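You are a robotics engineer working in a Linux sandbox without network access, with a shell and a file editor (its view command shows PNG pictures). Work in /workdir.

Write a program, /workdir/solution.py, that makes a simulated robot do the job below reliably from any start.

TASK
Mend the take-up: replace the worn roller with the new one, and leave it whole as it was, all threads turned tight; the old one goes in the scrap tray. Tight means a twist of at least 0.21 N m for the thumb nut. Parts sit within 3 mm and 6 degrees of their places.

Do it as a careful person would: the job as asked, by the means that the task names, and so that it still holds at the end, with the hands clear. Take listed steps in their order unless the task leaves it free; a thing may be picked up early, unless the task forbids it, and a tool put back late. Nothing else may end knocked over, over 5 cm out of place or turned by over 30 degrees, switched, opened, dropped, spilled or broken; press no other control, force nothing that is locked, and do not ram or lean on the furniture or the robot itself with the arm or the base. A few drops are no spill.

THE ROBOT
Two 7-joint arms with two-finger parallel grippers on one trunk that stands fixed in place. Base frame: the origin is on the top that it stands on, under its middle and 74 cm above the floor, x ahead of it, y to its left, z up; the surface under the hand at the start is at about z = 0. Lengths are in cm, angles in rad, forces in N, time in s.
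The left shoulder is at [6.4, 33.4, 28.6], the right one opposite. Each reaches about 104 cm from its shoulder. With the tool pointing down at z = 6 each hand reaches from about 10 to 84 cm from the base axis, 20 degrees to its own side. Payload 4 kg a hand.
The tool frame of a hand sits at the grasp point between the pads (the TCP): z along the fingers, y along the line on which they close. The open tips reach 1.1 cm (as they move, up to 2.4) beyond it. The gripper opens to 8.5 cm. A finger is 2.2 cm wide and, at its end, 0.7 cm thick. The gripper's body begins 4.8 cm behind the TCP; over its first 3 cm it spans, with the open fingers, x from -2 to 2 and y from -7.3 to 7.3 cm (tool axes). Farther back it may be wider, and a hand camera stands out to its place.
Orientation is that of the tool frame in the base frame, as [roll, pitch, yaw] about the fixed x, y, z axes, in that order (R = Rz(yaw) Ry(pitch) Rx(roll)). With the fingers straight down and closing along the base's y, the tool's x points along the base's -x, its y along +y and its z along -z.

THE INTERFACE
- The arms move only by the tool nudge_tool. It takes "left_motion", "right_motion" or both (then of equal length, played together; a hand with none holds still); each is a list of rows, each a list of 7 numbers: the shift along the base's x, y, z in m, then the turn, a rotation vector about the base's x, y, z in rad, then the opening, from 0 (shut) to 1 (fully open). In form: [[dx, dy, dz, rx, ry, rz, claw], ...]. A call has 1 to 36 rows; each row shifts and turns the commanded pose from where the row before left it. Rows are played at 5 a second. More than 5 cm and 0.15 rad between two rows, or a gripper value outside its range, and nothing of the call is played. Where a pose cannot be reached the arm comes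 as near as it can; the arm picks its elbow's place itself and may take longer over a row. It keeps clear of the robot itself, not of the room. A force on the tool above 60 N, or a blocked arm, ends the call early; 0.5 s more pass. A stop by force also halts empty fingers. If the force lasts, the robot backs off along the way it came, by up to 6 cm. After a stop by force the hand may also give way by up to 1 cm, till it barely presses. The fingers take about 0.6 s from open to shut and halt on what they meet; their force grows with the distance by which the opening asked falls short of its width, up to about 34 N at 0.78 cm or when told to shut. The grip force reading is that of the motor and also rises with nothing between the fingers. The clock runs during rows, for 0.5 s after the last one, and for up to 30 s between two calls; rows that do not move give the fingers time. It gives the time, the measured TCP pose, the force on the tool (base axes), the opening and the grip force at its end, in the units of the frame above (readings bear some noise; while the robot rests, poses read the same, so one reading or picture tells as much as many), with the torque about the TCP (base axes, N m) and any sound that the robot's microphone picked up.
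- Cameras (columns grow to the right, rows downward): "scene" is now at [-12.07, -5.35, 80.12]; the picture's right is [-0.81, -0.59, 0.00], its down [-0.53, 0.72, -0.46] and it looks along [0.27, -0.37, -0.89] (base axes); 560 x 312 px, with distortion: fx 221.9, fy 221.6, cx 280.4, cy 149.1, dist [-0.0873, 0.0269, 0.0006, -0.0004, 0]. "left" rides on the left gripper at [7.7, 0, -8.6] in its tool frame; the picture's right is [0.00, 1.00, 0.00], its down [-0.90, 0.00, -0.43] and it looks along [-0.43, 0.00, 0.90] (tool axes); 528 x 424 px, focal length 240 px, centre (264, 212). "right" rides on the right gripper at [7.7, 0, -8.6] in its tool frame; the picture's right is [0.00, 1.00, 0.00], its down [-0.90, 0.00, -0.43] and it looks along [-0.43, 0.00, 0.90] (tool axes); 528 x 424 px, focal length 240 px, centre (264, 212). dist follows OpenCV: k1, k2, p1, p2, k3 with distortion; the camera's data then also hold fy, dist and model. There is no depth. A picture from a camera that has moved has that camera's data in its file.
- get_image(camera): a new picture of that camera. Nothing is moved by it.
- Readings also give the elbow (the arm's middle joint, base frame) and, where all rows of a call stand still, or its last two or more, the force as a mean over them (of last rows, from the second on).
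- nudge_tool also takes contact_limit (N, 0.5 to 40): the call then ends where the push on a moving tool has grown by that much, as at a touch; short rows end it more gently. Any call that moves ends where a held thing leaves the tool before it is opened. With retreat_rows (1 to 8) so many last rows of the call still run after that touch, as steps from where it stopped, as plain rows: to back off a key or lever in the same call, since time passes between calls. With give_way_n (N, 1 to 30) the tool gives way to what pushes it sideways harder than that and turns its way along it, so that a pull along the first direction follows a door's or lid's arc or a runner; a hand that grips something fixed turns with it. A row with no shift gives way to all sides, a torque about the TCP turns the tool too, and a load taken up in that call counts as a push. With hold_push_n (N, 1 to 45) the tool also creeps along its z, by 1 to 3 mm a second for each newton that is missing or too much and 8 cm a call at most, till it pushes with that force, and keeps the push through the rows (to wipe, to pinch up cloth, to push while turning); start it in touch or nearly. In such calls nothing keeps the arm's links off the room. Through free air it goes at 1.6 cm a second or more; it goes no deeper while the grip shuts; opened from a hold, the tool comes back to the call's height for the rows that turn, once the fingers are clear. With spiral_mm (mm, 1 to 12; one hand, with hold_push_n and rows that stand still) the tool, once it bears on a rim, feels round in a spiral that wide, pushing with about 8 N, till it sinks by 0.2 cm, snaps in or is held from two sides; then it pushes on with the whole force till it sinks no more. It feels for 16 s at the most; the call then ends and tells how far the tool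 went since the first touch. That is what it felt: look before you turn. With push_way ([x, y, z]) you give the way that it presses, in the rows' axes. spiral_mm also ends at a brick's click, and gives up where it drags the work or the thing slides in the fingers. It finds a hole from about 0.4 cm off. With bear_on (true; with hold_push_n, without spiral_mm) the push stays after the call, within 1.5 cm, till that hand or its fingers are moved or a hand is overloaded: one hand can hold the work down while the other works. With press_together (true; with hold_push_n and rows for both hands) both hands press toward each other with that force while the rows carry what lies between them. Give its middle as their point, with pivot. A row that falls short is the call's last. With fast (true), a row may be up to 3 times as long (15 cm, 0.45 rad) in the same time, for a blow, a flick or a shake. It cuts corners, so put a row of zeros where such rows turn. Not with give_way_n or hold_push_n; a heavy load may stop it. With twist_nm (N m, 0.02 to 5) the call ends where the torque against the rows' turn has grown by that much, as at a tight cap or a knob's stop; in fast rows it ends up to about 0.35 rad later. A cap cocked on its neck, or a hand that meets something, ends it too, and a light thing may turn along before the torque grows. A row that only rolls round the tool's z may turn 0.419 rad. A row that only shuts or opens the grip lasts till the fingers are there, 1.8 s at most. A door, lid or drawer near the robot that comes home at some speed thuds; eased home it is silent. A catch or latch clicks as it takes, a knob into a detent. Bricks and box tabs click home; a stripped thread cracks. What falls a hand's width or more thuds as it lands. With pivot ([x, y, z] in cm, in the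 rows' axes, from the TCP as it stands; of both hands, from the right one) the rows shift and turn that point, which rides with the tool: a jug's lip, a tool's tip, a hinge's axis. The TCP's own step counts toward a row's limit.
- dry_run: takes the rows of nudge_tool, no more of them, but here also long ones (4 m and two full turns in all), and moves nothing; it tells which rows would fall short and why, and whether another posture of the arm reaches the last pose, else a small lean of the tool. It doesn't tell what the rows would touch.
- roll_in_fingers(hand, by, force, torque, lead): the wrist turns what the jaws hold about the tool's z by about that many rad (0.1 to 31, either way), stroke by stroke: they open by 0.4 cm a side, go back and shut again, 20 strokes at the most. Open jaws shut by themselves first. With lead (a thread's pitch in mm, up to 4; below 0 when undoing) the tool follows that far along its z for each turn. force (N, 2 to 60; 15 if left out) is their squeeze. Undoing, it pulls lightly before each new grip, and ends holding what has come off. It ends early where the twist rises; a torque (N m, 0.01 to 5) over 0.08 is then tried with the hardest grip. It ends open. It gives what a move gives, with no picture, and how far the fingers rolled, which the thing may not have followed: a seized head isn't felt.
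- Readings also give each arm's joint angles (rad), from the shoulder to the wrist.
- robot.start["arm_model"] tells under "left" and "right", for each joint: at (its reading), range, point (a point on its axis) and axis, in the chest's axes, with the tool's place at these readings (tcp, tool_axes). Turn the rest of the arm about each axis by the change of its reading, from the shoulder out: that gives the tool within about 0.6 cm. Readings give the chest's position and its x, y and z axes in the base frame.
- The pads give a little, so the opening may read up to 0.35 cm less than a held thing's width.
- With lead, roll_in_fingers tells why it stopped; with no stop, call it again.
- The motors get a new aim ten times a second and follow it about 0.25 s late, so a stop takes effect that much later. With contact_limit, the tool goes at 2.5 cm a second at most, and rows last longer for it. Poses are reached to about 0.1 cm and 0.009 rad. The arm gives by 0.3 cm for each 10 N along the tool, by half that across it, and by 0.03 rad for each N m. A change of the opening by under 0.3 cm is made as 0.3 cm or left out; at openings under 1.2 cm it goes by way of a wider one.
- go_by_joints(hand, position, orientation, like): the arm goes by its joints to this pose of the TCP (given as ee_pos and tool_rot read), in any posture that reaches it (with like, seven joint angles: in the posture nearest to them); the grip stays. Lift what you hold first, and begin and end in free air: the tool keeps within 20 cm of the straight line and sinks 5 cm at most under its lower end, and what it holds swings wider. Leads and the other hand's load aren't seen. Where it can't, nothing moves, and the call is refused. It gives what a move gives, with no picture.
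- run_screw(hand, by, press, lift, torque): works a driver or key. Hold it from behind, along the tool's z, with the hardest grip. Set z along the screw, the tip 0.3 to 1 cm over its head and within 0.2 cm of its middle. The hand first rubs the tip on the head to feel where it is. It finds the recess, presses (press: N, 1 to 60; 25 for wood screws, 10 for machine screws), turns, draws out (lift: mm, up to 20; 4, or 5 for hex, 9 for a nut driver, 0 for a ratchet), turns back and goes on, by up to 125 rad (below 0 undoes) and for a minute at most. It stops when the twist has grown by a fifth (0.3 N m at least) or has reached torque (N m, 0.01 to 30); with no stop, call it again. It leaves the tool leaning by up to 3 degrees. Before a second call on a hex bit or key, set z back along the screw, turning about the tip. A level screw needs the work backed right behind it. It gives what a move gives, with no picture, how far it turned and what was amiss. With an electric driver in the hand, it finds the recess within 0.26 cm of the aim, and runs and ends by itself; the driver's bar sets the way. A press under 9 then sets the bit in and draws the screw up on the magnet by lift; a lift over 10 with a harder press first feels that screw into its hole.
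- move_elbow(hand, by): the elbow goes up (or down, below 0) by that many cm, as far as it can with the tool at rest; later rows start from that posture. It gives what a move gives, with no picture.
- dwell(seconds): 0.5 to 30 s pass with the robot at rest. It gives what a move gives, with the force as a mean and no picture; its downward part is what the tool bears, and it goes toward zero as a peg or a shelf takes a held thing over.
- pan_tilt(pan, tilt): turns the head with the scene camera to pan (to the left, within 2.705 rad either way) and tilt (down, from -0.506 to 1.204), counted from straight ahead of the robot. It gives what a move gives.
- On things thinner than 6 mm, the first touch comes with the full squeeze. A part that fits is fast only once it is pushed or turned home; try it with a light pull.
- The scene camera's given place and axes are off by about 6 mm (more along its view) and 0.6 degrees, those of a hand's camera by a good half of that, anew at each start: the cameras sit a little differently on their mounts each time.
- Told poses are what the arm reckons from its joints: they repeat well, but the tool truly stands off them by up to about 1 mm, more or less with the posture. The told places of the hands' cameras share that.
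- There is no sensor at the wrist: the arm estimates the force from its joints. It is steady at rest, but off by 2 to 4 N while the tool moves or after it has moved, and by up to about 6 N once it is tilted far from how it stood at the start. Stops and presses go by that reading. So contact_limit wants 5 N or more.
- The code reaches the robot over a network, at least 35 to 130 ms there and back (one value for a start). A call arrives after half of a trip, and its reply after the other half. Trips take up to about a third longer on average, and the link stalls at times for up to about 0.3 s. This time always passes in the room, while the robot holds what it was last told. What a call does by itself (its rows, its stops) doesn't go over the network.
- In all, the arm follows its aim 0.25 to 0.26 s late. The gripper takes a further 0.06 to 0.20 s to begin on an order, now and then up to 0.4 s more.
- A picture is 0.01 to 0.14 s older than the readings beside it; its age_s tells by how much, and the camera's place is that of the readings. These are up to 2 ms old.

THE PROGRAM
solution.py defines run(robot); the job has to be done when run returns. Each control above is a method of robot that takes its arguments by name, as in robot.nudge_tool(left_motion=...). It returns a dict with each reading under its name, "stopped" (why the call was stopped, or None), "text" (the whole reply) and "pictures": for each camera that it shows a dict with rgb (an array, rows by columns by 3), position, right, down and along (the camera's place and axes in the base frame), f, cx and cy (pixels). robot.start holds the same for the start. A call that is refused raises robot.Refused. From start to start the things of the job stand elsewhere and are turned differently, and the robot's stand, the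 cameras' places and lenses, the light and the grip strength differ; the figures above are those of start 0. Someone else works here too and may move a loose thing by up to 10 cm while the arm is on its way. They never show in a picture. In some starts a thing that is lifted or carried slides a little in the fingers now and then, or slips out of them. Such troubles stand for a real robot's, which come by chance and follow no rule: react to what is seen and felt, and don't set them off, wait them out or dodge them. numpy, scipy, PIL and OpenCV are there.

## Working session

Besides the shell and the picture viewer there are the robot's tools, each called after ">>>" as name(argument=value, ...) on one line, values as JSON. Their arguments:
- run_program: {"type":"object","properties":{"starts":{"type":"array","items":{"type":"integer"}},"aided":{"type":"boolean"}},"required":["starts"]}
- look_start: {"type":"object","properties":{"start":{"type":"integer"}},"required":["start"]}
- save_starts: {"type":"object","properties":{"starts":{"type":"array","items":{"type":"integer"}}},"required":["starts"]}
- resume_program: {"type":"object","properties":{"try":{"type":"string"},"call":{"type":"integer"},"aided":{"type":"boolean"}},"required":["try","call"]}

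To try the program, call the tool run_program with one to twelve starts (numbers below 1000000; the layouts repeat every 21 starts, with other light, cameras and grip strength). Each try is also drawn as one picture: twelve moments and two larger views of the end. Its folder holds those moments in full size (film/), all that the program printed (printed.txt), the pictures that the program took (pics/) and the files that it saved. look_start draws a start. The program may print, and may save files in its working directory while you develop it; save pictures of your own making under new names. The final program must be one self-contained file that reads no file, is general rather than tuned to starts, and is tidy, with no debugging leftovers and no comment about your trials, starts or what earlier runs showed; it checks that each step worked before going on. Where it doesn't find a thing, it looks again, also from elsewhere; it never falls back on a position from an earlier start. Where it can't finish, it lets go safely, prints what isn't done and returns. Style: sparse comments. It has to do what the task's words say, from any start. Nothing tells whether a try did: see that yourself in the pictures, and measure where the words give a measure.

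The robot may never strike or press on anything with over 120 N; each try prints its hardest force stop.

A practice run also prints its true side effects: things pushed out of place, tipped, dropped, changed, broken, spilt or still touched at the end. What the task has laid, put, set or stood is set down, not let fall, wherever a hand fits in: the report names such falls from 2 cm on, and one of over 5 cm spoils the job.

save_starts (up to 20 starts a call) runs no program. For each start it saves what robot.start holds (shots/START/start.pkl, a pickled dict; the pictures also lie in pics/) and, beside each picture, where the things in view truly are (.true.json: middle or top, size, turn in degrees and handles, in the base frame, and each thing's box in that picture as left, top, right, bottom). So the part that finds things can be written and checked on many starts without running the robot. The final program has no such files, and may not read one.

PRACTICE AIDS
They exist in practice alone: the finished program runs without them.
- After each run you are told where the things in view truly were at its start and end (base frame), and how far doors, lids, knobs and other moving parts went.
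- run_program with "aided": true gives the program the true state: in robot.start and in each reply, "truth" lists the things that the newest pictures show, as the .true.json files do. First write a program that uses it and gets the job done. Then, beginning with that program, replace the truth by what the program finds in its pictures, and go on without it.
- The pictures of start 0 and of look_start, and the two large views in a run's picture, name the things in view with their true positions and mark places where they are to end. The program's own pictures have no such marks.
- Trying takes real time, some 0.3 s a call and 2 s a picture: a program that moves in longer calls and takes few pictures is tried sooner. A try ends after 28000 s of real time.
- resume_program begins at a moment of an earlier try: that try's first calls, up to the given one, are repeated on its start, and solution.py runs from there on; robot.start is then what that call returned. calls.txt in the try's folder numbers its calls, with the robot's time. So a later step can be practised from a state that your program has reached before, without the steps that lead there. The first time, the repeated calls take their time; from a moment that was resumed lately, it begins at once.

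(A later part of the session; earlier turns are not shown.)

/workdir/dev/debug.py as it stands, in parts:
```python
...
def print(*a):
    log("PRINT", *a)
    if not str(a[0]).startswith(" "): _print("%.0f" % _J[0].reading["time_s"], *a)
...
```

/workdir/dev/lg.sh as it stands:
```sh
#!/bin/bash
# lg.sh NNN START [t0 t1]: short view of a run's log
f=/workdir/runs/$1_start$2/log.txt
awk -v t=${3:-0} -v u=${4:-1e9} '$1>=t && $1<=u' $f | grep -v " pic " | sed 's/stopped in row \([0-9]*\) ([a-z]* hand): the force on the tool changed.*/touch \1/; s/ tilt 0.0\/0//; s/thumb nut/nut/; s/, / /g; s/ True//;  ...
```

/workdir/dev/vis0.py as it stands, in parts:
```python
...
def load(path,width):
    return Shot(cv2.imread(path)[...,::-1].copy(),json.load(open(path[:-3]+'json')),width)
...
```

>>> run_program(starts=[420,423,424,427,430,433,437,440,422,439], aided=true)

```text
start 420: the program ran to its end; ended at 1451 s after 744 calls; force stops 0; side effects: none; picture: runs/048_start420/film.png
truly, at the start (base frame, cm): take-up frame middle [11.8, -16.6, 6.5], turned -62.0 degrees; new roller middle [35.6, -47.1, 2.1], turned -80.0 degrees; steel roller middle [11.8, -16.6, 7.9], turned -62.0 degrees; bridge bar middle [11.8, -16.6, 10.7], turned -62.0 degrees; thumb nut middle [8.3, -10.0, 12.4], turned -62.0 degrees; thumb nut middle [15.2, -23.3, 12.4], turned -62.0 degrees; worn roller middle [11.8, -16.6, 3.7], turned -62.0 degrees; scrap tray top [47.2, -39.0, 0.4], turned -45.0 degrees; take-up leaflet middle [46.7, -7.3, 13.3], turned -41.0 degrees; scrap tray middle [47.2, -39.0, 1.4], turned -45.0 degrees
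truly, at the end (base frame, cm): take-up frame middle [11.8, -16.7, 6.5], turned -62.0 degrees; new roller middle [11.8, -16.7, 3.7], turned -63.0 degrees; steel roller middle [11.8, -16.6, 7.9], turned -62.0 degrees; bridge bar middle [11.8, -16.7, 10.7], turned -62.0 degrees; thumb nut middle [8.3, -10.0, 12.4], turned 40.0 degrees; thumb nut middle [15.3, -23.3, 12.4], turned 70.0 degrees; worn roller middle [47.4, -39.1, 2.5], turned 135.0 degrees; scrap tray top [47.2, -39.0, 0.4], turned -45.0 degrees; take-up leaflet middle [46.7, -7.3, 13.3], turned -41.0 degrees; scrap tray middle [47.2, -39.0, 1.4], turned -45.0 degrees
241 Trying again: the first thumb nut was dropped for practice.
491 Trying again: the worn roller was dropped for practice.
627 Trying again: the new roller was dropped for practice.
747 Trying again: the bridge bar was dropped for practice.
860 Trying again: the second thumb nut was dropped for practice.
928 Trying again: the second thumb nut did not stay where it was put.
1169 Trying again: the first thumb nut was dropped for practice.
1445 The take-up is mended.

start 423: the program ran to its end; ended at 1184 s after 560 calls; force stops 0; side effects: none; picture: runs/048_start423/film.png
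truly, at the start (base frame, cm): take-up frame middle [12.5, -17.0, 6.5], turned -17.0 degrees; new roller middle [25.0, -54.7, 2.1], turned -37.0 degrees; steel roller middle [12.5, -17.0, 7.9], turned -17.0 degrees; bridge bar middle [12.5, -17.0, 10.7], turned -17.0 degrees; thumb nut middle [5.3, -14.7, 12.4], turned -17.0 degrees; thumb nut middle [19.7, -19.2, 12.4], turned -17.0 degrees; scrap tray top [47.2, -39.0, 0.4], turned -45.0 degrees; take-up leaflet middle [48.5, -5.9, 13.3], turned -50.0 degrees; scrap tray middle [47.2, -39.0, 1.4], turned -45.0 degrees
truly, at the end (base frame, cm): take-up frame middle [12.5, -17.0, 6.5], turned -17.0 degrees; steel roller middle [12.6, -17.0, 7.9], turned -18.0 degrees; bridge bar middle [12.5, -17.0, 10.7], turned 162.0 degrees; thumb nut middle [5.4, -14.7, 12.4], turned -161.0 degrees; thumb nut middle [19.7, -19.2, 12.4], turned 80.0 degrees; worn roller middle [47.1, -38.9, 2.5], turned -45.0 degrees; scrap tray top [47.2, -39.0, 0.4], turned -45.0 degrees; take-up leaflet middle [49.7, -5.1, 13.3], turned -53.0 degrees
355 Trying again: the bridge bar was dropped for practice.
431 Trying again: the steel roller was dropped for practice.
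725 Trying again: the second thumb nut is not where it was.
796 Trying again: the second thumb nut was dropped for practice.
1179 The take-up is mended.

start 424: the program ran to its end; ended at 1283 s after 570 calls; force stops 0; side effects: none; picture: runs/048_start424/film.png
truly, at the start (base frame, cm): take-up frame middle [13.3, -16.7, 6.5], turned -16.0 degrees; new roller middle [38.0, -45.9, 2.1], turned -32.0 degrees; steel roller middle [13.3, -16.7, 7.9], turned -16.0 degrees; bridge bar middle [13.3, -16.7, 10.7], turned -16.0 degrees; thumb nut middle [6.1, -14.6, 12.4], turned -16.0 degrees; thumb nut middle [20.5, -18.8, 12.4], turned -16.0 degrees; worn roller middle [13.3, -16.7, 3.7], turned -16.0 degrees; scrap tray top [47.2, -39.0, 0.4], turned -45.0 degrees; take-up leaflet middle [51.6, -16.9, 13.3], turned -43.0 degrees; scrap tray middle [47.2, -39.0, 1.4], turned -45.0 degrees
truly, at the end (base frame, cm): take-up frame middle [13.3, -16.8, 6.5], turned -16.0 degrees; new roller middle [13.3, -16.8, 3.7], turned -16.0 degrees; steel roller middle [13.3, -16.8, 7.9], turned -16.0 degrees; bridge bar middle [13.3, -16.9, 10.7], turned -16.0 degrees; thumb nut middle [4.8, -3.9, 1.4], turned 68.0 degrees; thumb nut middle [37.9, -25.9, 1.1], turned 26.0 degrees; worn roller middle [47.2, -38.9, 2.5], turned -45.0 degrees; scrap tray top [47.2, -39.0, 0.4], turned -45.0 degrees; take-up leaflet middle [51.6, -16.9, 13.3], turned -43.0 degrees
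337 Trying again: the second thumb nut was dropped for practice.
434 Trying again: the bridge bar was dropped for practice.
498 Trying again: the steel roller was dropped for practice.
649 Trying again: the new roller was dropped for practice.
754 Trying again: the steel roller was dropped for practice.
924 Trying again: the second thumb nut was dropped for practice.
965 Trying again: the left arm cannot get at the second thumb nut.
974 Trying again: the left arm cannot get at the second thumb nut.
982 Trying again: the left arm cannot get at the second thumb nut.
990 Trying again: the left arm cannot get at the second thumb nut.
998 Trying again: the left arm cannot get at the second thumb nut.
1006 Trying again: the left arm cannot get at the second thumb nut.
1262 Stopped: no arm can take the second thumb nut where it has to go. Not done: screw the second thumb nut on tight; screw the first thumb nut on tight.

start 427: the program ran to its end; ended at 1355 s after 680 calls; force stops 0; side effects: none; picture: runs/048_start427/film.png
truly, at the start (base frame, cm): take-up frame middle [10.0, -15.5, 6.5], turned -65.0 degrees; new roller middle [18.3, -47.8, 2.1], turned -27.0 degrees; steel roller middle [10.0, -15.5, 7.9], turned -65.0 degrees; bridge bar middle [10.0, -15.5, 10.7], turned -65.0 degrees; thumb nut middle [6.8, -8.7, 12.4], turned -65.0 degrees; thumb nut middle [13.2, -22.3, 12.4], turned -65.0 degrees; worn roller middle [10.0, -15.5, 3.7], turned -65.0 degrees; scrap tray top [47.2, -39.0, 0.4], turned -45.0 degrees; take-up leaflet middle [44.4, -4.1, 13.3], turned -38.0 degrees
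truly, at the end (base frame, cm): take-up frame middle [10.0, -15.4, 6.5], turned -66.0 degrees; new roller middle [10.0, -15.4, 3.7], turned -66.0 degrees; steel roller middle [10.0, -15.4, 7.9], turned -66.0 degrees; bridge bar middle [10.0, -15.5, 10.7], turned -66.0 degrees; thumb nut middle [6.9, -8.6, 12.4], turned 36.0 degrees; thumb nut middle [13.0, -22.3, 12.4], turned 94.0 degrees; worn roller middle [47.2, -39.0, 2.5], turned -45.0 degrees; scrap tray top [47.2, -39.0, 0.4], turned -45.0 degrees; take-up leaflet middle [44.4, -4.1, 13.3], turned -38.0 degrees
262 Trying again: the fingers missed the first thumb nut.
496 Trying again: the steel roller was dropped for practice.
546 Trying again: the worn roller was dropped for practice.
647 Trying again: the new roller sits badly in the fingers.
762 Trying again: the bridge bar was dropped for practice.
796 Trying again: the bridge bar slipped out of the fingers.
1101 Trying again: the first thumb nut was dropped for practice.
1349 The take-up is mended.

start 430: the program ran to its end; ended at 6710 s after 1763 calls; force stops 0; side effects: none; picture: runs/048_start430/film.png
truly, at the start (base frame, cm): take-up frame middle [14.4, -17.7, 6.5], turned -76.0 degrees; new roller middle [26.6, -34.4, 2.1], turned -7.0 degrees; steel roller middle [14.4, -17.7, 7.9], turned -76.0 degrees; bridge bar middle [14.4, -17.7, 10.7], turned -76.0 degrees; thumb nut middle [12.6, -10.4, 12.4], turned -76.0 degrees; thumb nut middle [16.3, -25.0, 12.4], turned -76.0 degrees; worn roller middle [14.4, -17.7, 3.7], turned -76.0 degrees; scrap tray top [47.2, -39.0, 0.4], turned -45.0 degrees; take-up leaflet middle [51.6, -14.7, 13.3], turned -40.0 degrees; scrap tray middle [47.2, -39.0, 1.4],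 turned -45.0 degrees
truly, at the end (base frame, cm): take-up frame middle [14.4, -17.0, 6.5], turned -74.0 degrees; steel roller middle [14.4, -17.0, 7.9], turned -74.0 degrees; bridge bar middle [14.4, -16.9, 10.7], turned -74.0 degrees; thumb nut middle [29.6, -22.9, 1.1], turned 81.0 degrees; thumb nut middle [30.2, -26.1, 1.1], turned 158.0 degrees; worn roller middle [47.2, -39.0, 2.5], turned -45.0 degrees; scrap tray top [47.2, -39.0, 0.4], turned -45.0 degrees; take-up leaflet middle [51.4, -14.3, 13.3], turned -40.0 degrees; scrap tray middle [47.2, -39.0, 1.4], turned -45.0 degrees
365 Trying again: the second thumb nut was dropped for practice.
793 Trying again: the bridge bar was dropped for practice.
846 Trying again: the steel roller was dropped for practice.
1087 Trying again: the bridge bar was dropped for practice.
1127 Trying again: the bridge bar is stuck.
1150 Trying again: the bridge bar is stuck.
1195 Trying again: the left arm cannot get at the second thumb nut.
1528 Trying again: the left arm cannot get at the second thumb nut.
4059 Trying again: the second thumb nut is not where it was.
4229 Trying again: the second thumb nut is not where it was.
4559 Trying again: the fingers met something on their way to the second thumb nut.
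4584 Trying again: the second thumb nut is not where it was.
4756 Trying again: the second thumb nut is not where it was.
4841 Trying again: the second thumb nut is not where it was.
6692 Trying again: the left arm cannot get at the second thumb nut.
6702 Trying again: the left arm cannot get at the second thumb nut.
6702 Stopped: the step went wrong too often. Not done: screw the second thumb nut on tight; screw the first thumb nut on tight.

start 433: the program ran to its end; ended at 4532 s after 1401 calls; force stops 0; side effects: wj knob on the floor; wj roller steel was dropped, not set down; wj roller new was dropped, not set down; wj bridge was dropped, not set down; picture: runs/048_start433/film.png
truly, at the start (base frame, cm): take-up frame middle [12.8, -15.2, 6.5], turned -42.0 degrees; new roller middle [20.7, -42.6, 2.1], turned -18.0 degrees; steel roller middle [12.8, -15.2, 7.9], turned -42.0 degrees; bridge bar middle [12.8, -15.2, 10.7], turned -42.0 degrees; thumb nut middle [7.2, -10.2, 12.4], turned -42.0 degrees; thumb nut middle [18.4, -20.2, 12.4], turned -42.0 degrees; worn roller middle [12.8, -15.2, 3.7], turned -42.0 degrees; scrap tray top [47.2, -39.0, 0.4], turned -45.0 degrees; take-up leaflet middle [41.0, -5.4, 13.3], turned -40.0 degrees; scrap tray middle [47.2, -39.0, 1.4], turned -45.0 degrees
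truly, at the end (base frame, cm): take-up frame middle [12.8, -15.2, 6.5], turned -42.0 degrees; worn roller middle [47.1, -38.8, 2.5], turned -45.0 degrees; scrap tray top [47.2, -39.0, 0.4], turned -45.0 degrees; take-up leaflet middle [41.7, -5.0, 13.3], turned -41.0 degrees; scrap tray middle [47.2, -39.0, 1.4], turned -45.0 degrees
418 Trying again: the steel roller was dropped for practice.
582 Trying again: the new roller was dropped for practice.
719 Trying again: the bridge bar was dropped for practice.
794 Trying again: the second thumb nut is not where it was.
1021 Trying again: the first thumb nut was dropped for practice.
1477 Trying again: the left arm cannot get at the first thumb nut.
3393 Trying again: the first thumb nut is not where it was.
4351 Trying again: the left arm cannot get at the first thumb nut.
4506 Stopped: no arm can take the first thumb nut where it has to go. Not done: screw the first thumb nut on tight.

start 437: the program ran to its end; ended at 1492 s after 755 calls; force stops 0; side effects: wj roller new was dropped, not set down; wj roller worn was dropped, not set down; wj bridge was dropped, not set down; picture: runs/048_start437/film.png
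truly, at the start (base frame, cm): take-up frame middle [9.1, -16.8, 6.5], turned -48.0 degrees; new roller middle [20.0, -48.1, 2.1], turned -78.0 degrees; steel roller middle [9.1, -16.8, 7.9], turned -48.0 degrees; bridge bar middle [9.1, -16.8, 10.7], turned -48.0 degrees; thumb nut middle [4.1, -11.2, 12.4], turned -48.0 degrees; thumb nut middle [14.1, -22.4, 12.4], turned -48.0 degrees; worn roller middle [9.1, -16.8, 3.7], turned -48.0 degrees; scrap tray top [47.2, -39.0, 0.4], turned -45.0 degrees; take-up leaflet middle [47.4, -5.1, 13.3], turned -48.0 degrees; scrap tray middle [47.2, -39.0, 1.4], turned -45.0 degrees
truly, at the end (base frame, cm): take-up frame middle [9.1, -16.8, 6.5], turned -49.0 degrees; new roller middle [9.1, -16.8, 3.7], turned -48.0 degrees; steel roller middle [9.1, -16.8, 7.9], turned -49.0 degrees; bridge bar middle [9.1, -16.8, 10.7], turned -49.0 degrees; thumb nut middle [4.1, -11.2, 12.4], turned 59.0 degrees; thumb nut middle [14.1, -22.4, 12.4], turned -59.0 degrees; worn roller middle [47.5, -39.0, 2.5], turned -45.0 degrees; scrap tray top [47.2, -39.0, 0.4], turned -45.0 degrees; take-up leaflet middle [47.4, -5.1, 13.3], turned -48.0 degrees; scrap tray middle [47.2, -39.0, 1.4], turned -45.0 degrees
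502 Trying again: the worn roller was dropped for practice.
629 Trying again: the new roller was dropped for practice.
764 Trying again: the bridge bar was dropped for practice.
1035 Trying again: the first thumb nut is not where it was.
1192 Trying again: the left arm was stopped on its way.
1198 Trying again: the left arm was stopped on its way.
1205 Trying again: the left arm was stopped on its way.
1212 Trying again: the left arm was stopped on its way.
1229 Trying again: the left arm was stopped on its way.
1236 Trying again: the left arm was stopped on its way.
1243 Trying again: the left arm was stopped on its way.
1487 The take-up is mended.

start 440: the program ran to its end; ended at 1121 s after 544 calls; force stops 0; side effects: none; picture: runs/048_start440/film.png
truly, at the start (base frame, cm): take-up frame middle [12.8, -18.5, 6.5], turned -35.0 degrees; new roller middle [21.6, -40.7, 2.1], turned -54.0 degrees; steel roller middle [12.8, -18.5, 7.9], turned -35.0 degrees; bridge bar middle [12.8, -18.5, 10.7], turned -35.0 degrees; thumb nut middle [6.6, -14.2, 12.4], turned -35.0 degrees; thumb nut middle [19.0, -22.8, 12.4], turned -35.0 degrees; scrap tray top [47.2, -39.0, 0.4], turned -45.0 degrees; take-up leaflet middle [48.9, -7.2, 13.3], turned -46.0 degrees; scrap tray middle [47.2, -39.0, 1.4], turned -45.0 degrees
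truly, at the end (base frame, cm): take-up frame middle [12.8, -18.5, 6.5], turned -35.0 degrees; new roller middle [12.8, -18.5, 3.7], turned -35.0 degrees; steel roller middle [12.8, -18.6, 7.9], turned -35.0 degrees; bridge bar middle [12.8, -18.6, 10.7], turned -34.0 degrees; thumb nut middle [13.7, -8.2, 1.6], turned 136.0 degrees; thumb nut middle [48.4, -23.1, 1.1], turned -172.0 degrees; worn roller middle [46.8, -38.7, 2.5], turned 135.0 degrees; scrap tray top [47.2, -39.0, 0.4], turned -45.0 degrees; take-up leaflet middle [48.9, -7.2, 13.3], turned -46.0 degrees; scrap tray middle [47.2, -39.0, 1.4], turned -45.0 degrees
325 Trying again: the second thumb nut was dropped for practice.
469 Trying again: the worn roller was dropped for practice.
560 Trying again: the new roller was dropped for practice.
701 Trying again: the steel roller was dropped for practice.
779 Trying again: the bridge bar was dropped for practice.
863 Trying again: it does not show how the second thumb nut sits in the fingers.
927 Trying again: it does not show how the second thumb nut sits in the fingers.
990 Trying again: it does not show how the second thumb nut sits in the fingers.
1048 Trying again: the second thumb nut was dropped for practice.
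1090 Trying again: the left arm was stopped on its way.
1096 Trying again: the left arm was stopped on its way.
1101 Trying again: the left arm was stopped on its way.
1106 Trying again: the left arm was stopped on its way.
1112 Trying again: the left arm was stopped on its way.
1117 Trying again: the left arm was stopped on its way.
1117 Stopped: the step went wrong too often. Not done: screw the second thumb nut on tight; screw the first thumb nut on tight.

start 422: the program ran to its end; ended at 1332 s after 705 calls; force stops 0; side effects: none; picture: runs/048_start422/film.png
truly, at the start (base frame, cm): take-up frame middle [14.4, -8.2, 6.5], turned -74.0 degrees; new roller middle [2.3, -46.4, 2.1], turned -102.0 degrees; steel roller middle [14.4, -8.2, 7.9], turned -74.0 degrees; bridge bar middle [14.4, -8.2, 10.7], turned -74.0 degrees; thumb nut middle [12.3, -1.0, 12.4], turned -74.0 degrees; thumb nut middle [16.5, -15.4, 12.4], turned -74.0 degrees; worn roller middle [14.4, -8.2, 3.7], turned -74.0 degrees; scrap tray top [25.8, -51.0, 0.4], turned -90.0 degrees; take-up leaflet middle [49.6, -18.9, 13.3], turned -84.0 degrees; scrap tray middle [25.8, -51.0, 1.4], turned -90.0 degrees
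truly, at the end (base frame, cm): take-up frame middle [14.4, -8.2, 6.5], turned -74.0 degrees; new roller middle [14.4, -8.2, 3.7], turned -74.0 degrees; steel roller middle [14.4, -8.1, 7.9], turned -73.0 degrees; bridge bar middle [14.4, -8.2, 10.7], turned -74.0 degrees; thumb nut middle [12.3, -1.0, 12.4], turned -102.0 degrees; thumb nut middle [16.5, -15.4, 12.4], turned -151.0 degrees; worn roller middle [25.7, -51.1, 2.5], turned -90.0 degrees; scrap tray top [25.8, -51.0, 0.4], turned -90.0 degrees; take-up leaflet middle [49.6, -18.9, 13.3], turned -84.0 degrees; scrap tray middle [25.8, -51.0, 1.4], turned -90.0 degrees
205 Trying again: the first thumb nut was dropped for practice.
443 Trying again: the steel roller was dropped for practice.
555 Trying again: the new roller is not where it was.
707 Trying again: the bridge bar was dropped for practice.
750 Trying again: the bridge bar is not where it was.
832 Trying again: the second thumb nut was dropped for practice.
1328 The take-up is mended.

start 439: the program ran to its end; ended at 1373 s after 673 calls; force stops 0; side effects: wj roller worn was dropped, not set down; wj roller steel was dropped, not set down; wj bridge was dropped, not set down; picture: runs/048_start439/film.png
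truly, at the start (base frame, cm): take-up frame middle [14.5, 13.8, 6.5], turned -75.0 degrees; new roller middle [3.0, -13.9, 2.1], turned -78.0 degrees; steel roller middle [14.5, 13.8, 7.9], turned -75.0 degrees; bridge bar middle [14.5, 13.8, 10.7], turned -75.0 degrees; thumb nut middle [12.5, 21.1, 12.4], turned -75.0 degrees; thumb nut middle [16.4, 6.6, 12.4], turned -75.0 degrees; worn roller middle [14.5, 13.8, 3.7], turned -75.0 degrees; scrap tray top [25.8, -31.0, 0.4], turned -90.0 degrees; take-up leaflet middle [49.3, -1.0, 13.3], turned -87.0 degrees
truly, at the end (base frame, cm): take-up frame middle [14.7, 13.4, 6.5], turned -75.0 degrees; new roller middle [14.7, 13.4, 3.7], turned -75.0 degrees; steel roller middle [14.7, 13.5, 7.9], turned -75.0 degrees; bridge bar middle [14.7, 13.4, 10.7], turned -75.0 degrees; thumb nut middle [12.8, 20.6, 12.4], turned -93.0 degrees; thumb nut middle [16.7, 6.1, 12.4], turned 42.0 degrees; worn roller middle [25.2, -29.9, 2.5], turned -91.0 degrees; scrap tray top [25.2, -29.5, 0.4], turned -91.0 degrees; take-up leaflet middle [49.3, -1.0, 13.3], turned -87.0 degrees; scrap tray middle [25.2, -29.5, 1.4], turned -91.0 degrees
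480 Trying again: the steel roller was dropped for practice.
528 Trying again: the worn roller was dropped for practice.
576 Trying again: the worn roller slipped out of the fingers.
637 Trying again: the worn roller sits badly in the fingers.
717 Trying again: the new roller is not where it was.
841 Trying again: the steel roller sits badly in the fingers.
852 Trying again: the steel roller was dropped for practice.
939 Trying again: the bridge bar was dropped for practice.
1225 Trying again: the first thumb nut was dropped for practice.
1366 The take-up is mended.
```

```bash
cd /workdir; dev/lg.sh 048 440 845 1100 | grep -v "retire\|TROUBLE\|take-up L" | cut -c1-175; echo; dev/lg.sh 048 437 1180 1260 | grep -v "retire\|TROUBLE\|take-up L" | cut -c1-175 | head -24
```

```text
 847.3  track second nut L0.60 at [31.0 -19.1 1.1] err [0.17 0.41 0.0] yaw 0.5 tilt 0.0/180 
 856.9  lift 3.18 37.6
 863.1  track second nut False L0.51 at [6.6 -14.2 15.4] err [0.31 -0.17 0.01] yaw 0.7 tilt 0.3/180 rel [-0.0 0.0 1.79]
 863.1 PRINT Trying again: it does not show how the second nut sits in the fingers.
 874.5  track second nut False L0.62 at [25.9 -8.0 3.6] err [-0.2 -0.31 0.03] yaw 0.0 tilt 0.3/180 rel [-0.0 0.0 1.79]
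 880.5 call 424 touch 6
 882.3  lower [0.09 -0.01 0.0] [-1.4 -0.5 2.5]
 886.1  track second nut L0.59 at [26.11 -7.79 1.0] 
 886.1 PLAN call 428 second nut left tilt 17.0 to [6.6 -14.2 13.3] take-up 
 897.1  track second nut L0.66 at [26.28 -7.55 1.1] 
 906.0  track second nut L0.58 at [26.43 -7.35 1.1] 
 916.1  lift 3.18 38.2
 926.6  track second nut False L0.62 at [6.6 -14.1 15.4] err [-0.28 0.15 -0.06] yaw -0.2 tilt 0.4/180 rel [-0.04 0.0 1.81]
 926.6 PRINT Trying again: it does not show how the second nut sits in the fingers.
 942.5  track second nut L0.69 at [25.7 -8.1 3.0] err [0.04 0.11 -0.74] yaw 0.7 tilt 0.4/180 rel [-0.32 -0.03 2.51]
 950.9  lower [-0.03 -0.03 -0.45] [-2.0 -1.3 -0.5]
 954.9  track second nut L0.64 at [26.1 -7.91 1.1] 
 954.9 PLAN call 459 second nut left tilt 0.0 to [6.6 -14.2 13.3] take-up 
 963.2  track second nut L0.58 at [26.05 -8.24 1.1] 
 970.5  track second nut L0.64 at [26.02 -8.17 0.87] 
 981.8  lift 3.18 38.0
 990.2  track second nut False L0.61 at [6.6 -14.1 15.5] err [-0.13 0.17 -0.18] yaw -0.1 tilt 0.3/156 rel [-0.03 0.0 1.97]
 990.2 PRINT Trying again: it does not show how the second nut sits in the fingers.
1006.8  track second nut L0.64 at [26.1 -7.8 3.6] err [0.24 0.55 -0.19] yaw -0.5 tilt 17.9/157 rel [0.37 -0.05 1.93]
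1015.3  lower [-0.01 0.01 -0.18] [-4.0 0.1 4.1]
1019.3  track second nut L0.73 at [26.1 -8.1 1.1] err [0.16 0.5 0.0] yaw 1.0 tilt 0.0/180 
1019.3 PLAN call 488 second nut left tilt 0.0 to [6.6 -14.2 13.3] take-up 
1026.9  track second nut L0.55 at [26.4 -8.8 1.1] err [0.54 -0.19 0.0] yaw 1.0 tilt 0.0/180 
1034.2  track second nut L0.62 at [26.1 -8.6 0.9] err [0.16 -0.01 -0.22] yaw 1.1 tilt 22.4/180 
1044.7  lift 3.18 37.9
1047.5 DROP second nut travel 7 at [6.6 -14.2 19.5]
1047.5 PRINT Trying again: the second nut was dropped for practice.
1051.4  track second nut False L0.00 at [6.6 -14.2 19.5] err [-7.08 -6.03 17.93] yaw 9.5 tilt 0.5/90 
1051.4  traces ['0.82 [14.0 -8.0 2.0] -0.0' '0.82 [14.0 -8.0 2.0] -0.0' '0.82 [14.0 -8.0 2.0] -0.0']
1072.3  traces ['0.88 [14.0 -8.0 1.0] -0.0' '0.88 [14.0 -8.0 1.0] -0.0' '0.88 [14.0 -8.0 1.0] -0.0']
1072.3  HUNT second nut at [13.6 -8.1 1.5] err [-0.11 0.13 -0.11] yaw -0.1 tilt 90.0/90  
1072.3 PLAN call 512 second nut left tilt 35.0 to [18.0 12.0 1.1] None 1
1086.6 call 515 stopped in row 11 (left hand): the arm was blocked (upper arm on something outside); the comman ['the left upper arm leant on something up to 44 N' 'hardest pr
1090.1 PRINT Trying again: the left arm was stopped on its way.
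1090.1 call 516  ['hardest press of base trunk or arm so far: 38 N']
1091.2  track second nut L0.93 at [13.6 -8.1 1.5] err [-0.13 0.13 -0.11] yaw 0.3 tilt 90.0/90 
1091.2 PLAN call 517 second nut left tilt 35.0 to [18.0 12.0 1.1] None 1
1091.2 call 518  ['hardest press of base trunk or arm so far: 38 N']
1094.3 call 520 stopped in row 3 (left hand): the arm was blocked (upper arm on something outside); the command ['the left upper arm leant on something up to 65 N' 'hardest pr
1096.1 PRINT Trying again: the left arm was stopped on its way.
1096.1 call 521  ['hardest press of base trunk or arm so far: 63 N']
1097.2  track second nut L0.87 at [13.6 -8.1 1.5] err [-0.12 0.13 -0.11] yaw 0.3 tilt 90.0/90 
1097.2 PLAN call 522 second nut left tilt 35.0 to [18.0 12.0 1.1] None 1
1097.2 call 523  ['hardest press of base trunk or arm so far: 63 N']

1183.2  track first nut L0.86 at [37.9 -19.9 1.5] err [0.13 0.08 -0.1] yaw -0.1 tilt 90.0/90 
1183.2 PLAN call 583 first nut left tilt 45.0 to [40.0 -24.0 1.1] None 1
1187.3 call 586 stopped in row 18 (left hand): the arm was blocked (upper arm on something outside); the comman ['the left upper arm leant on something up to 46 N' 'hardest pr
1191.6 PRINT Trying again: the left arm was stopped on its way.
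1191.6 call 587  ['hardest press of base trunk or arm so far: 42 N']
1192.8  track first nut L0.89 at [37.9 -19.9 1.5] err [0.11 0.11 -0.1] yaw 0.0 tilt 90.0/90 
1192.8 PLAN call 588 first nut left tilt 45.0 to [40.0 -24.0 1.1] None 1
1192.8 call 589  ['hardest press of base trunk or arm so far: 42 N']
1197.1 call 591 stopped in row 2 (left hand): the arm was blocked (upper arm on something outside); the command ['the left upper arm leant on something up to 29 N' 'hardest pr
1198.4 PRINT Trying again: the left arm was stopped on its way.
1198.4 call 592  ['the left upper arm leant on something up to 7 N' 'hardest press of base trunk or arm so far: 42 N']
1199.5  track first nut L0.88 at [37.9 -19.9 1.5] err [0.11 0.13 -0.1] yaw -0.1 tilt 90.0/90 
1199.5 PLAN call 593 first nut left tilt 45.0 to [40.0 -24.0 1.1] None 1
1199.5 call 594  ['the left upper arm leant on something up to 7 N' 'hardest press of base trunk or arm so far: 42 N']
1204.0 call 596 stopped in row 3 (left hand): the arm was blocked (upper arm on something outside); the command ['the left upper arm leant on something up to 41 N' 'hardest pr
1205.2 PRINT Trying again: the left arm was stopped on its way.
1205.2 call 597  ['hardest press of base trunk or arm so far: 42 N']
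1206.4  track first nut L0.86 at [37.9 -19.9 1.5] err [0.12 0.1 -0.1] yaw 0.5 tilt 90.0/90 
1206.4 PLAN call 598 first nut left tilt 45.0 to [40.0 -24.0 1.1] None 1
1206.4 call 599  ['hardest press of base trunk or arm so far: 42 N']
1210.8 call 601 stopped in row 3 (left hand): the arm was blocked (upper arm on something outside); the command ['the left upper arm leant on something up to 19 N' 'hardest pr
1212.0 PRINT Trying again: the left arm was stopped on its way.
1212.0 call 602  ['the left upper arm leant on something up to 7 N' 'hardest press of base trunk or arm so far: 42 N']
1213.2  track first nut False L0.25 at [37.9 -19.9 1.5] err [0.12 0.1 -0.1] yaw 0.5 tilt 90.0/90 
```

```bash
cd /workdir; grep -l "leant on\|was blocked" runs/*/log.txt; grep -h "hardest press" runs/048_start440/log.txt runs/048_start437/log.txt | sed 's/.*hardest press/hardest press/' | sort | uniq -c | tail -5; dev/lg.sh 048 440 320 375 | grep -v "retire\|TROUBLE\|take-up L" | cut -c1-175; python3 - <<'E'
import pickle,glob,numpy as np
for f in sorted(glob.glob('/workdir/runs/048_start440/trouble5[12]*.pkl'))[:2]+sorted(glob.glob('/workdir/runs/048_start437/trouble5[89]*.pkl'))[:3]+sorted(glob.glob('/workdir/runs/048_start437/trouble6*.pkl')):
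    d=pickle.load(open(f,'rb'))['reading']
    print(f[-28:],d['left_ee_pos'],d['left_tool_rot'],d['left_joint angles'],d['left_elbow'])
E
ls runs/048_start440/film
```

```text
runs/048_start430/log.txt
runs/048_start437/log.txt
runs/048_start440/log.txt
      3 hardest press of base, trunk or arm so far: 38 N']
     11 hardest press of base, trunk or arm so far: 42 N']
     15 hardest press of base, trunk or arm so far: 63 N']
    125 hardest press of base, trunk or arm so far: 73 N']
 325.4 DROP second nut travel 25 at [32.1 -20.1 8.8]
 325.4 PRINT Trying again: the second nut was dropped for practice.
 329.2  track second nut L0.86 at [32.0 -19.9 1.1] err [-0.05 0.06 0.0] yaw 0.9 
 329.2  traces ['0.86 [32.0 -20.0 1.0] 1.0' '0.86 [32.0 -20.0 1.0] 1.0' '0.86 [32.0 -20.0 1.0] 1.0']
 346.8  traces ['0.83 [32.0 -20.0 1.0] 1.0' '0.83 [32.0 -20.0 1.0] 1.0' '0.83 [32.0 -20.0 1.0] 1.0']
 346.8  HUNT second nut at [31.9 -20.0 1.1] err [-0.09 0.02 0.0] yaw -0.5  
 346.8 STEP 4 take out the bridge bar call 136
 346.8 PLAN call 136 bridge bar left tilt 0.0 to [22.0 8.0 0.6] None 
 365.2  track bridge bar L0.85 at [12.8 -18.4 10.7] err [-0.04 0.07 0.0] yaw 0.7 rel [0.0 0.0 10.7]
 369.4  track bridge bar L0.89 at [12.8 -18.4 10.7] err [-0.03 0.09 0.0] yaw 0.7 rel [0.0 0.0 10.7]
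/048_start440/trouble515.pkl [16.49, -4.39, 19.1] [-3.124, -0.535, -2.119] [0.091, 0.428, -1.063, 2.182, -0.183, 0.457, 1.21] [22.89, 32.31, 67.1]
/048_start440/trouble520.pkl [17.12, -4.28, 17.11] [-3.095, -0.532, -2.201] [0.152, 0.464, -0.97, 2.197, -0.225, 0.415, 1.365] [24.31, 31.0, 66.38]
/048_start437/trouble586.pkl [33.35, -19.72, 18.09] [3.12, -0.316, -2.096] [0.428, 0.993, -1.173, 1.288, 0.7, 1.157, 0.616] [38.2, 19.42, 51.99]
/048_start437/trouble591.pkl [32.38, -20.0, 17.85] [3.117, -0.337, -2.049] [0.421, 0.981, -1.166, 1.335, 0.691, 1.1, 0.555] [38.0, 19.69, 52.5]
/048_start437/trouble596.pkl [31.61, -20.18, 17.89] [3.112, -0.356, -1.962] [0.414, 0.951, -1.147, 1.391, 0.682, 1.028, 0.454] [37.4, 20.22, 53.51]
/048_start437/trouble601.pkl [31.08, -20.23, 17.91] [3.107, -0.375, -1.895] [0.407, 0.927, -1.131, 1.436, 0.675, 0.969, 0.379] [36.9, 20.61, 54.29]
/048_start437/trouble605.pkl [31.52, -17.99, 18.44] [3.138, -0.298, -2.087] [0.407, 0.927, -1.157, 1.398, 0.684, 1.1, 0.56] [37.0, 20.69, 54.3]
/048_start437/trouble610.pkl [30.69, -18.36, 18.16] [3.128, -0.325, -2.011] [0.403, 0.911, -1.141, 1.442, 0.672, 1.031, 0.476] [36.62, 20.9, 54.82]
/048_start437/trouble615.pkl [30.13, -18.48, 18.01] [3.124, -0.344, -1.935] [0.398, 0.887, -1.124, 1.489, 0.665, 0.969, 0.393] [36.09, 21.31, 55.61]
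00_0s.png
01_58s.png
02_95s.png
03_145s.png
04_208s.png
05_264s.png
06_365s.png
07_455s.png
08_633s.png
09_868s.png
10_963s.png
11_1121s.png
```

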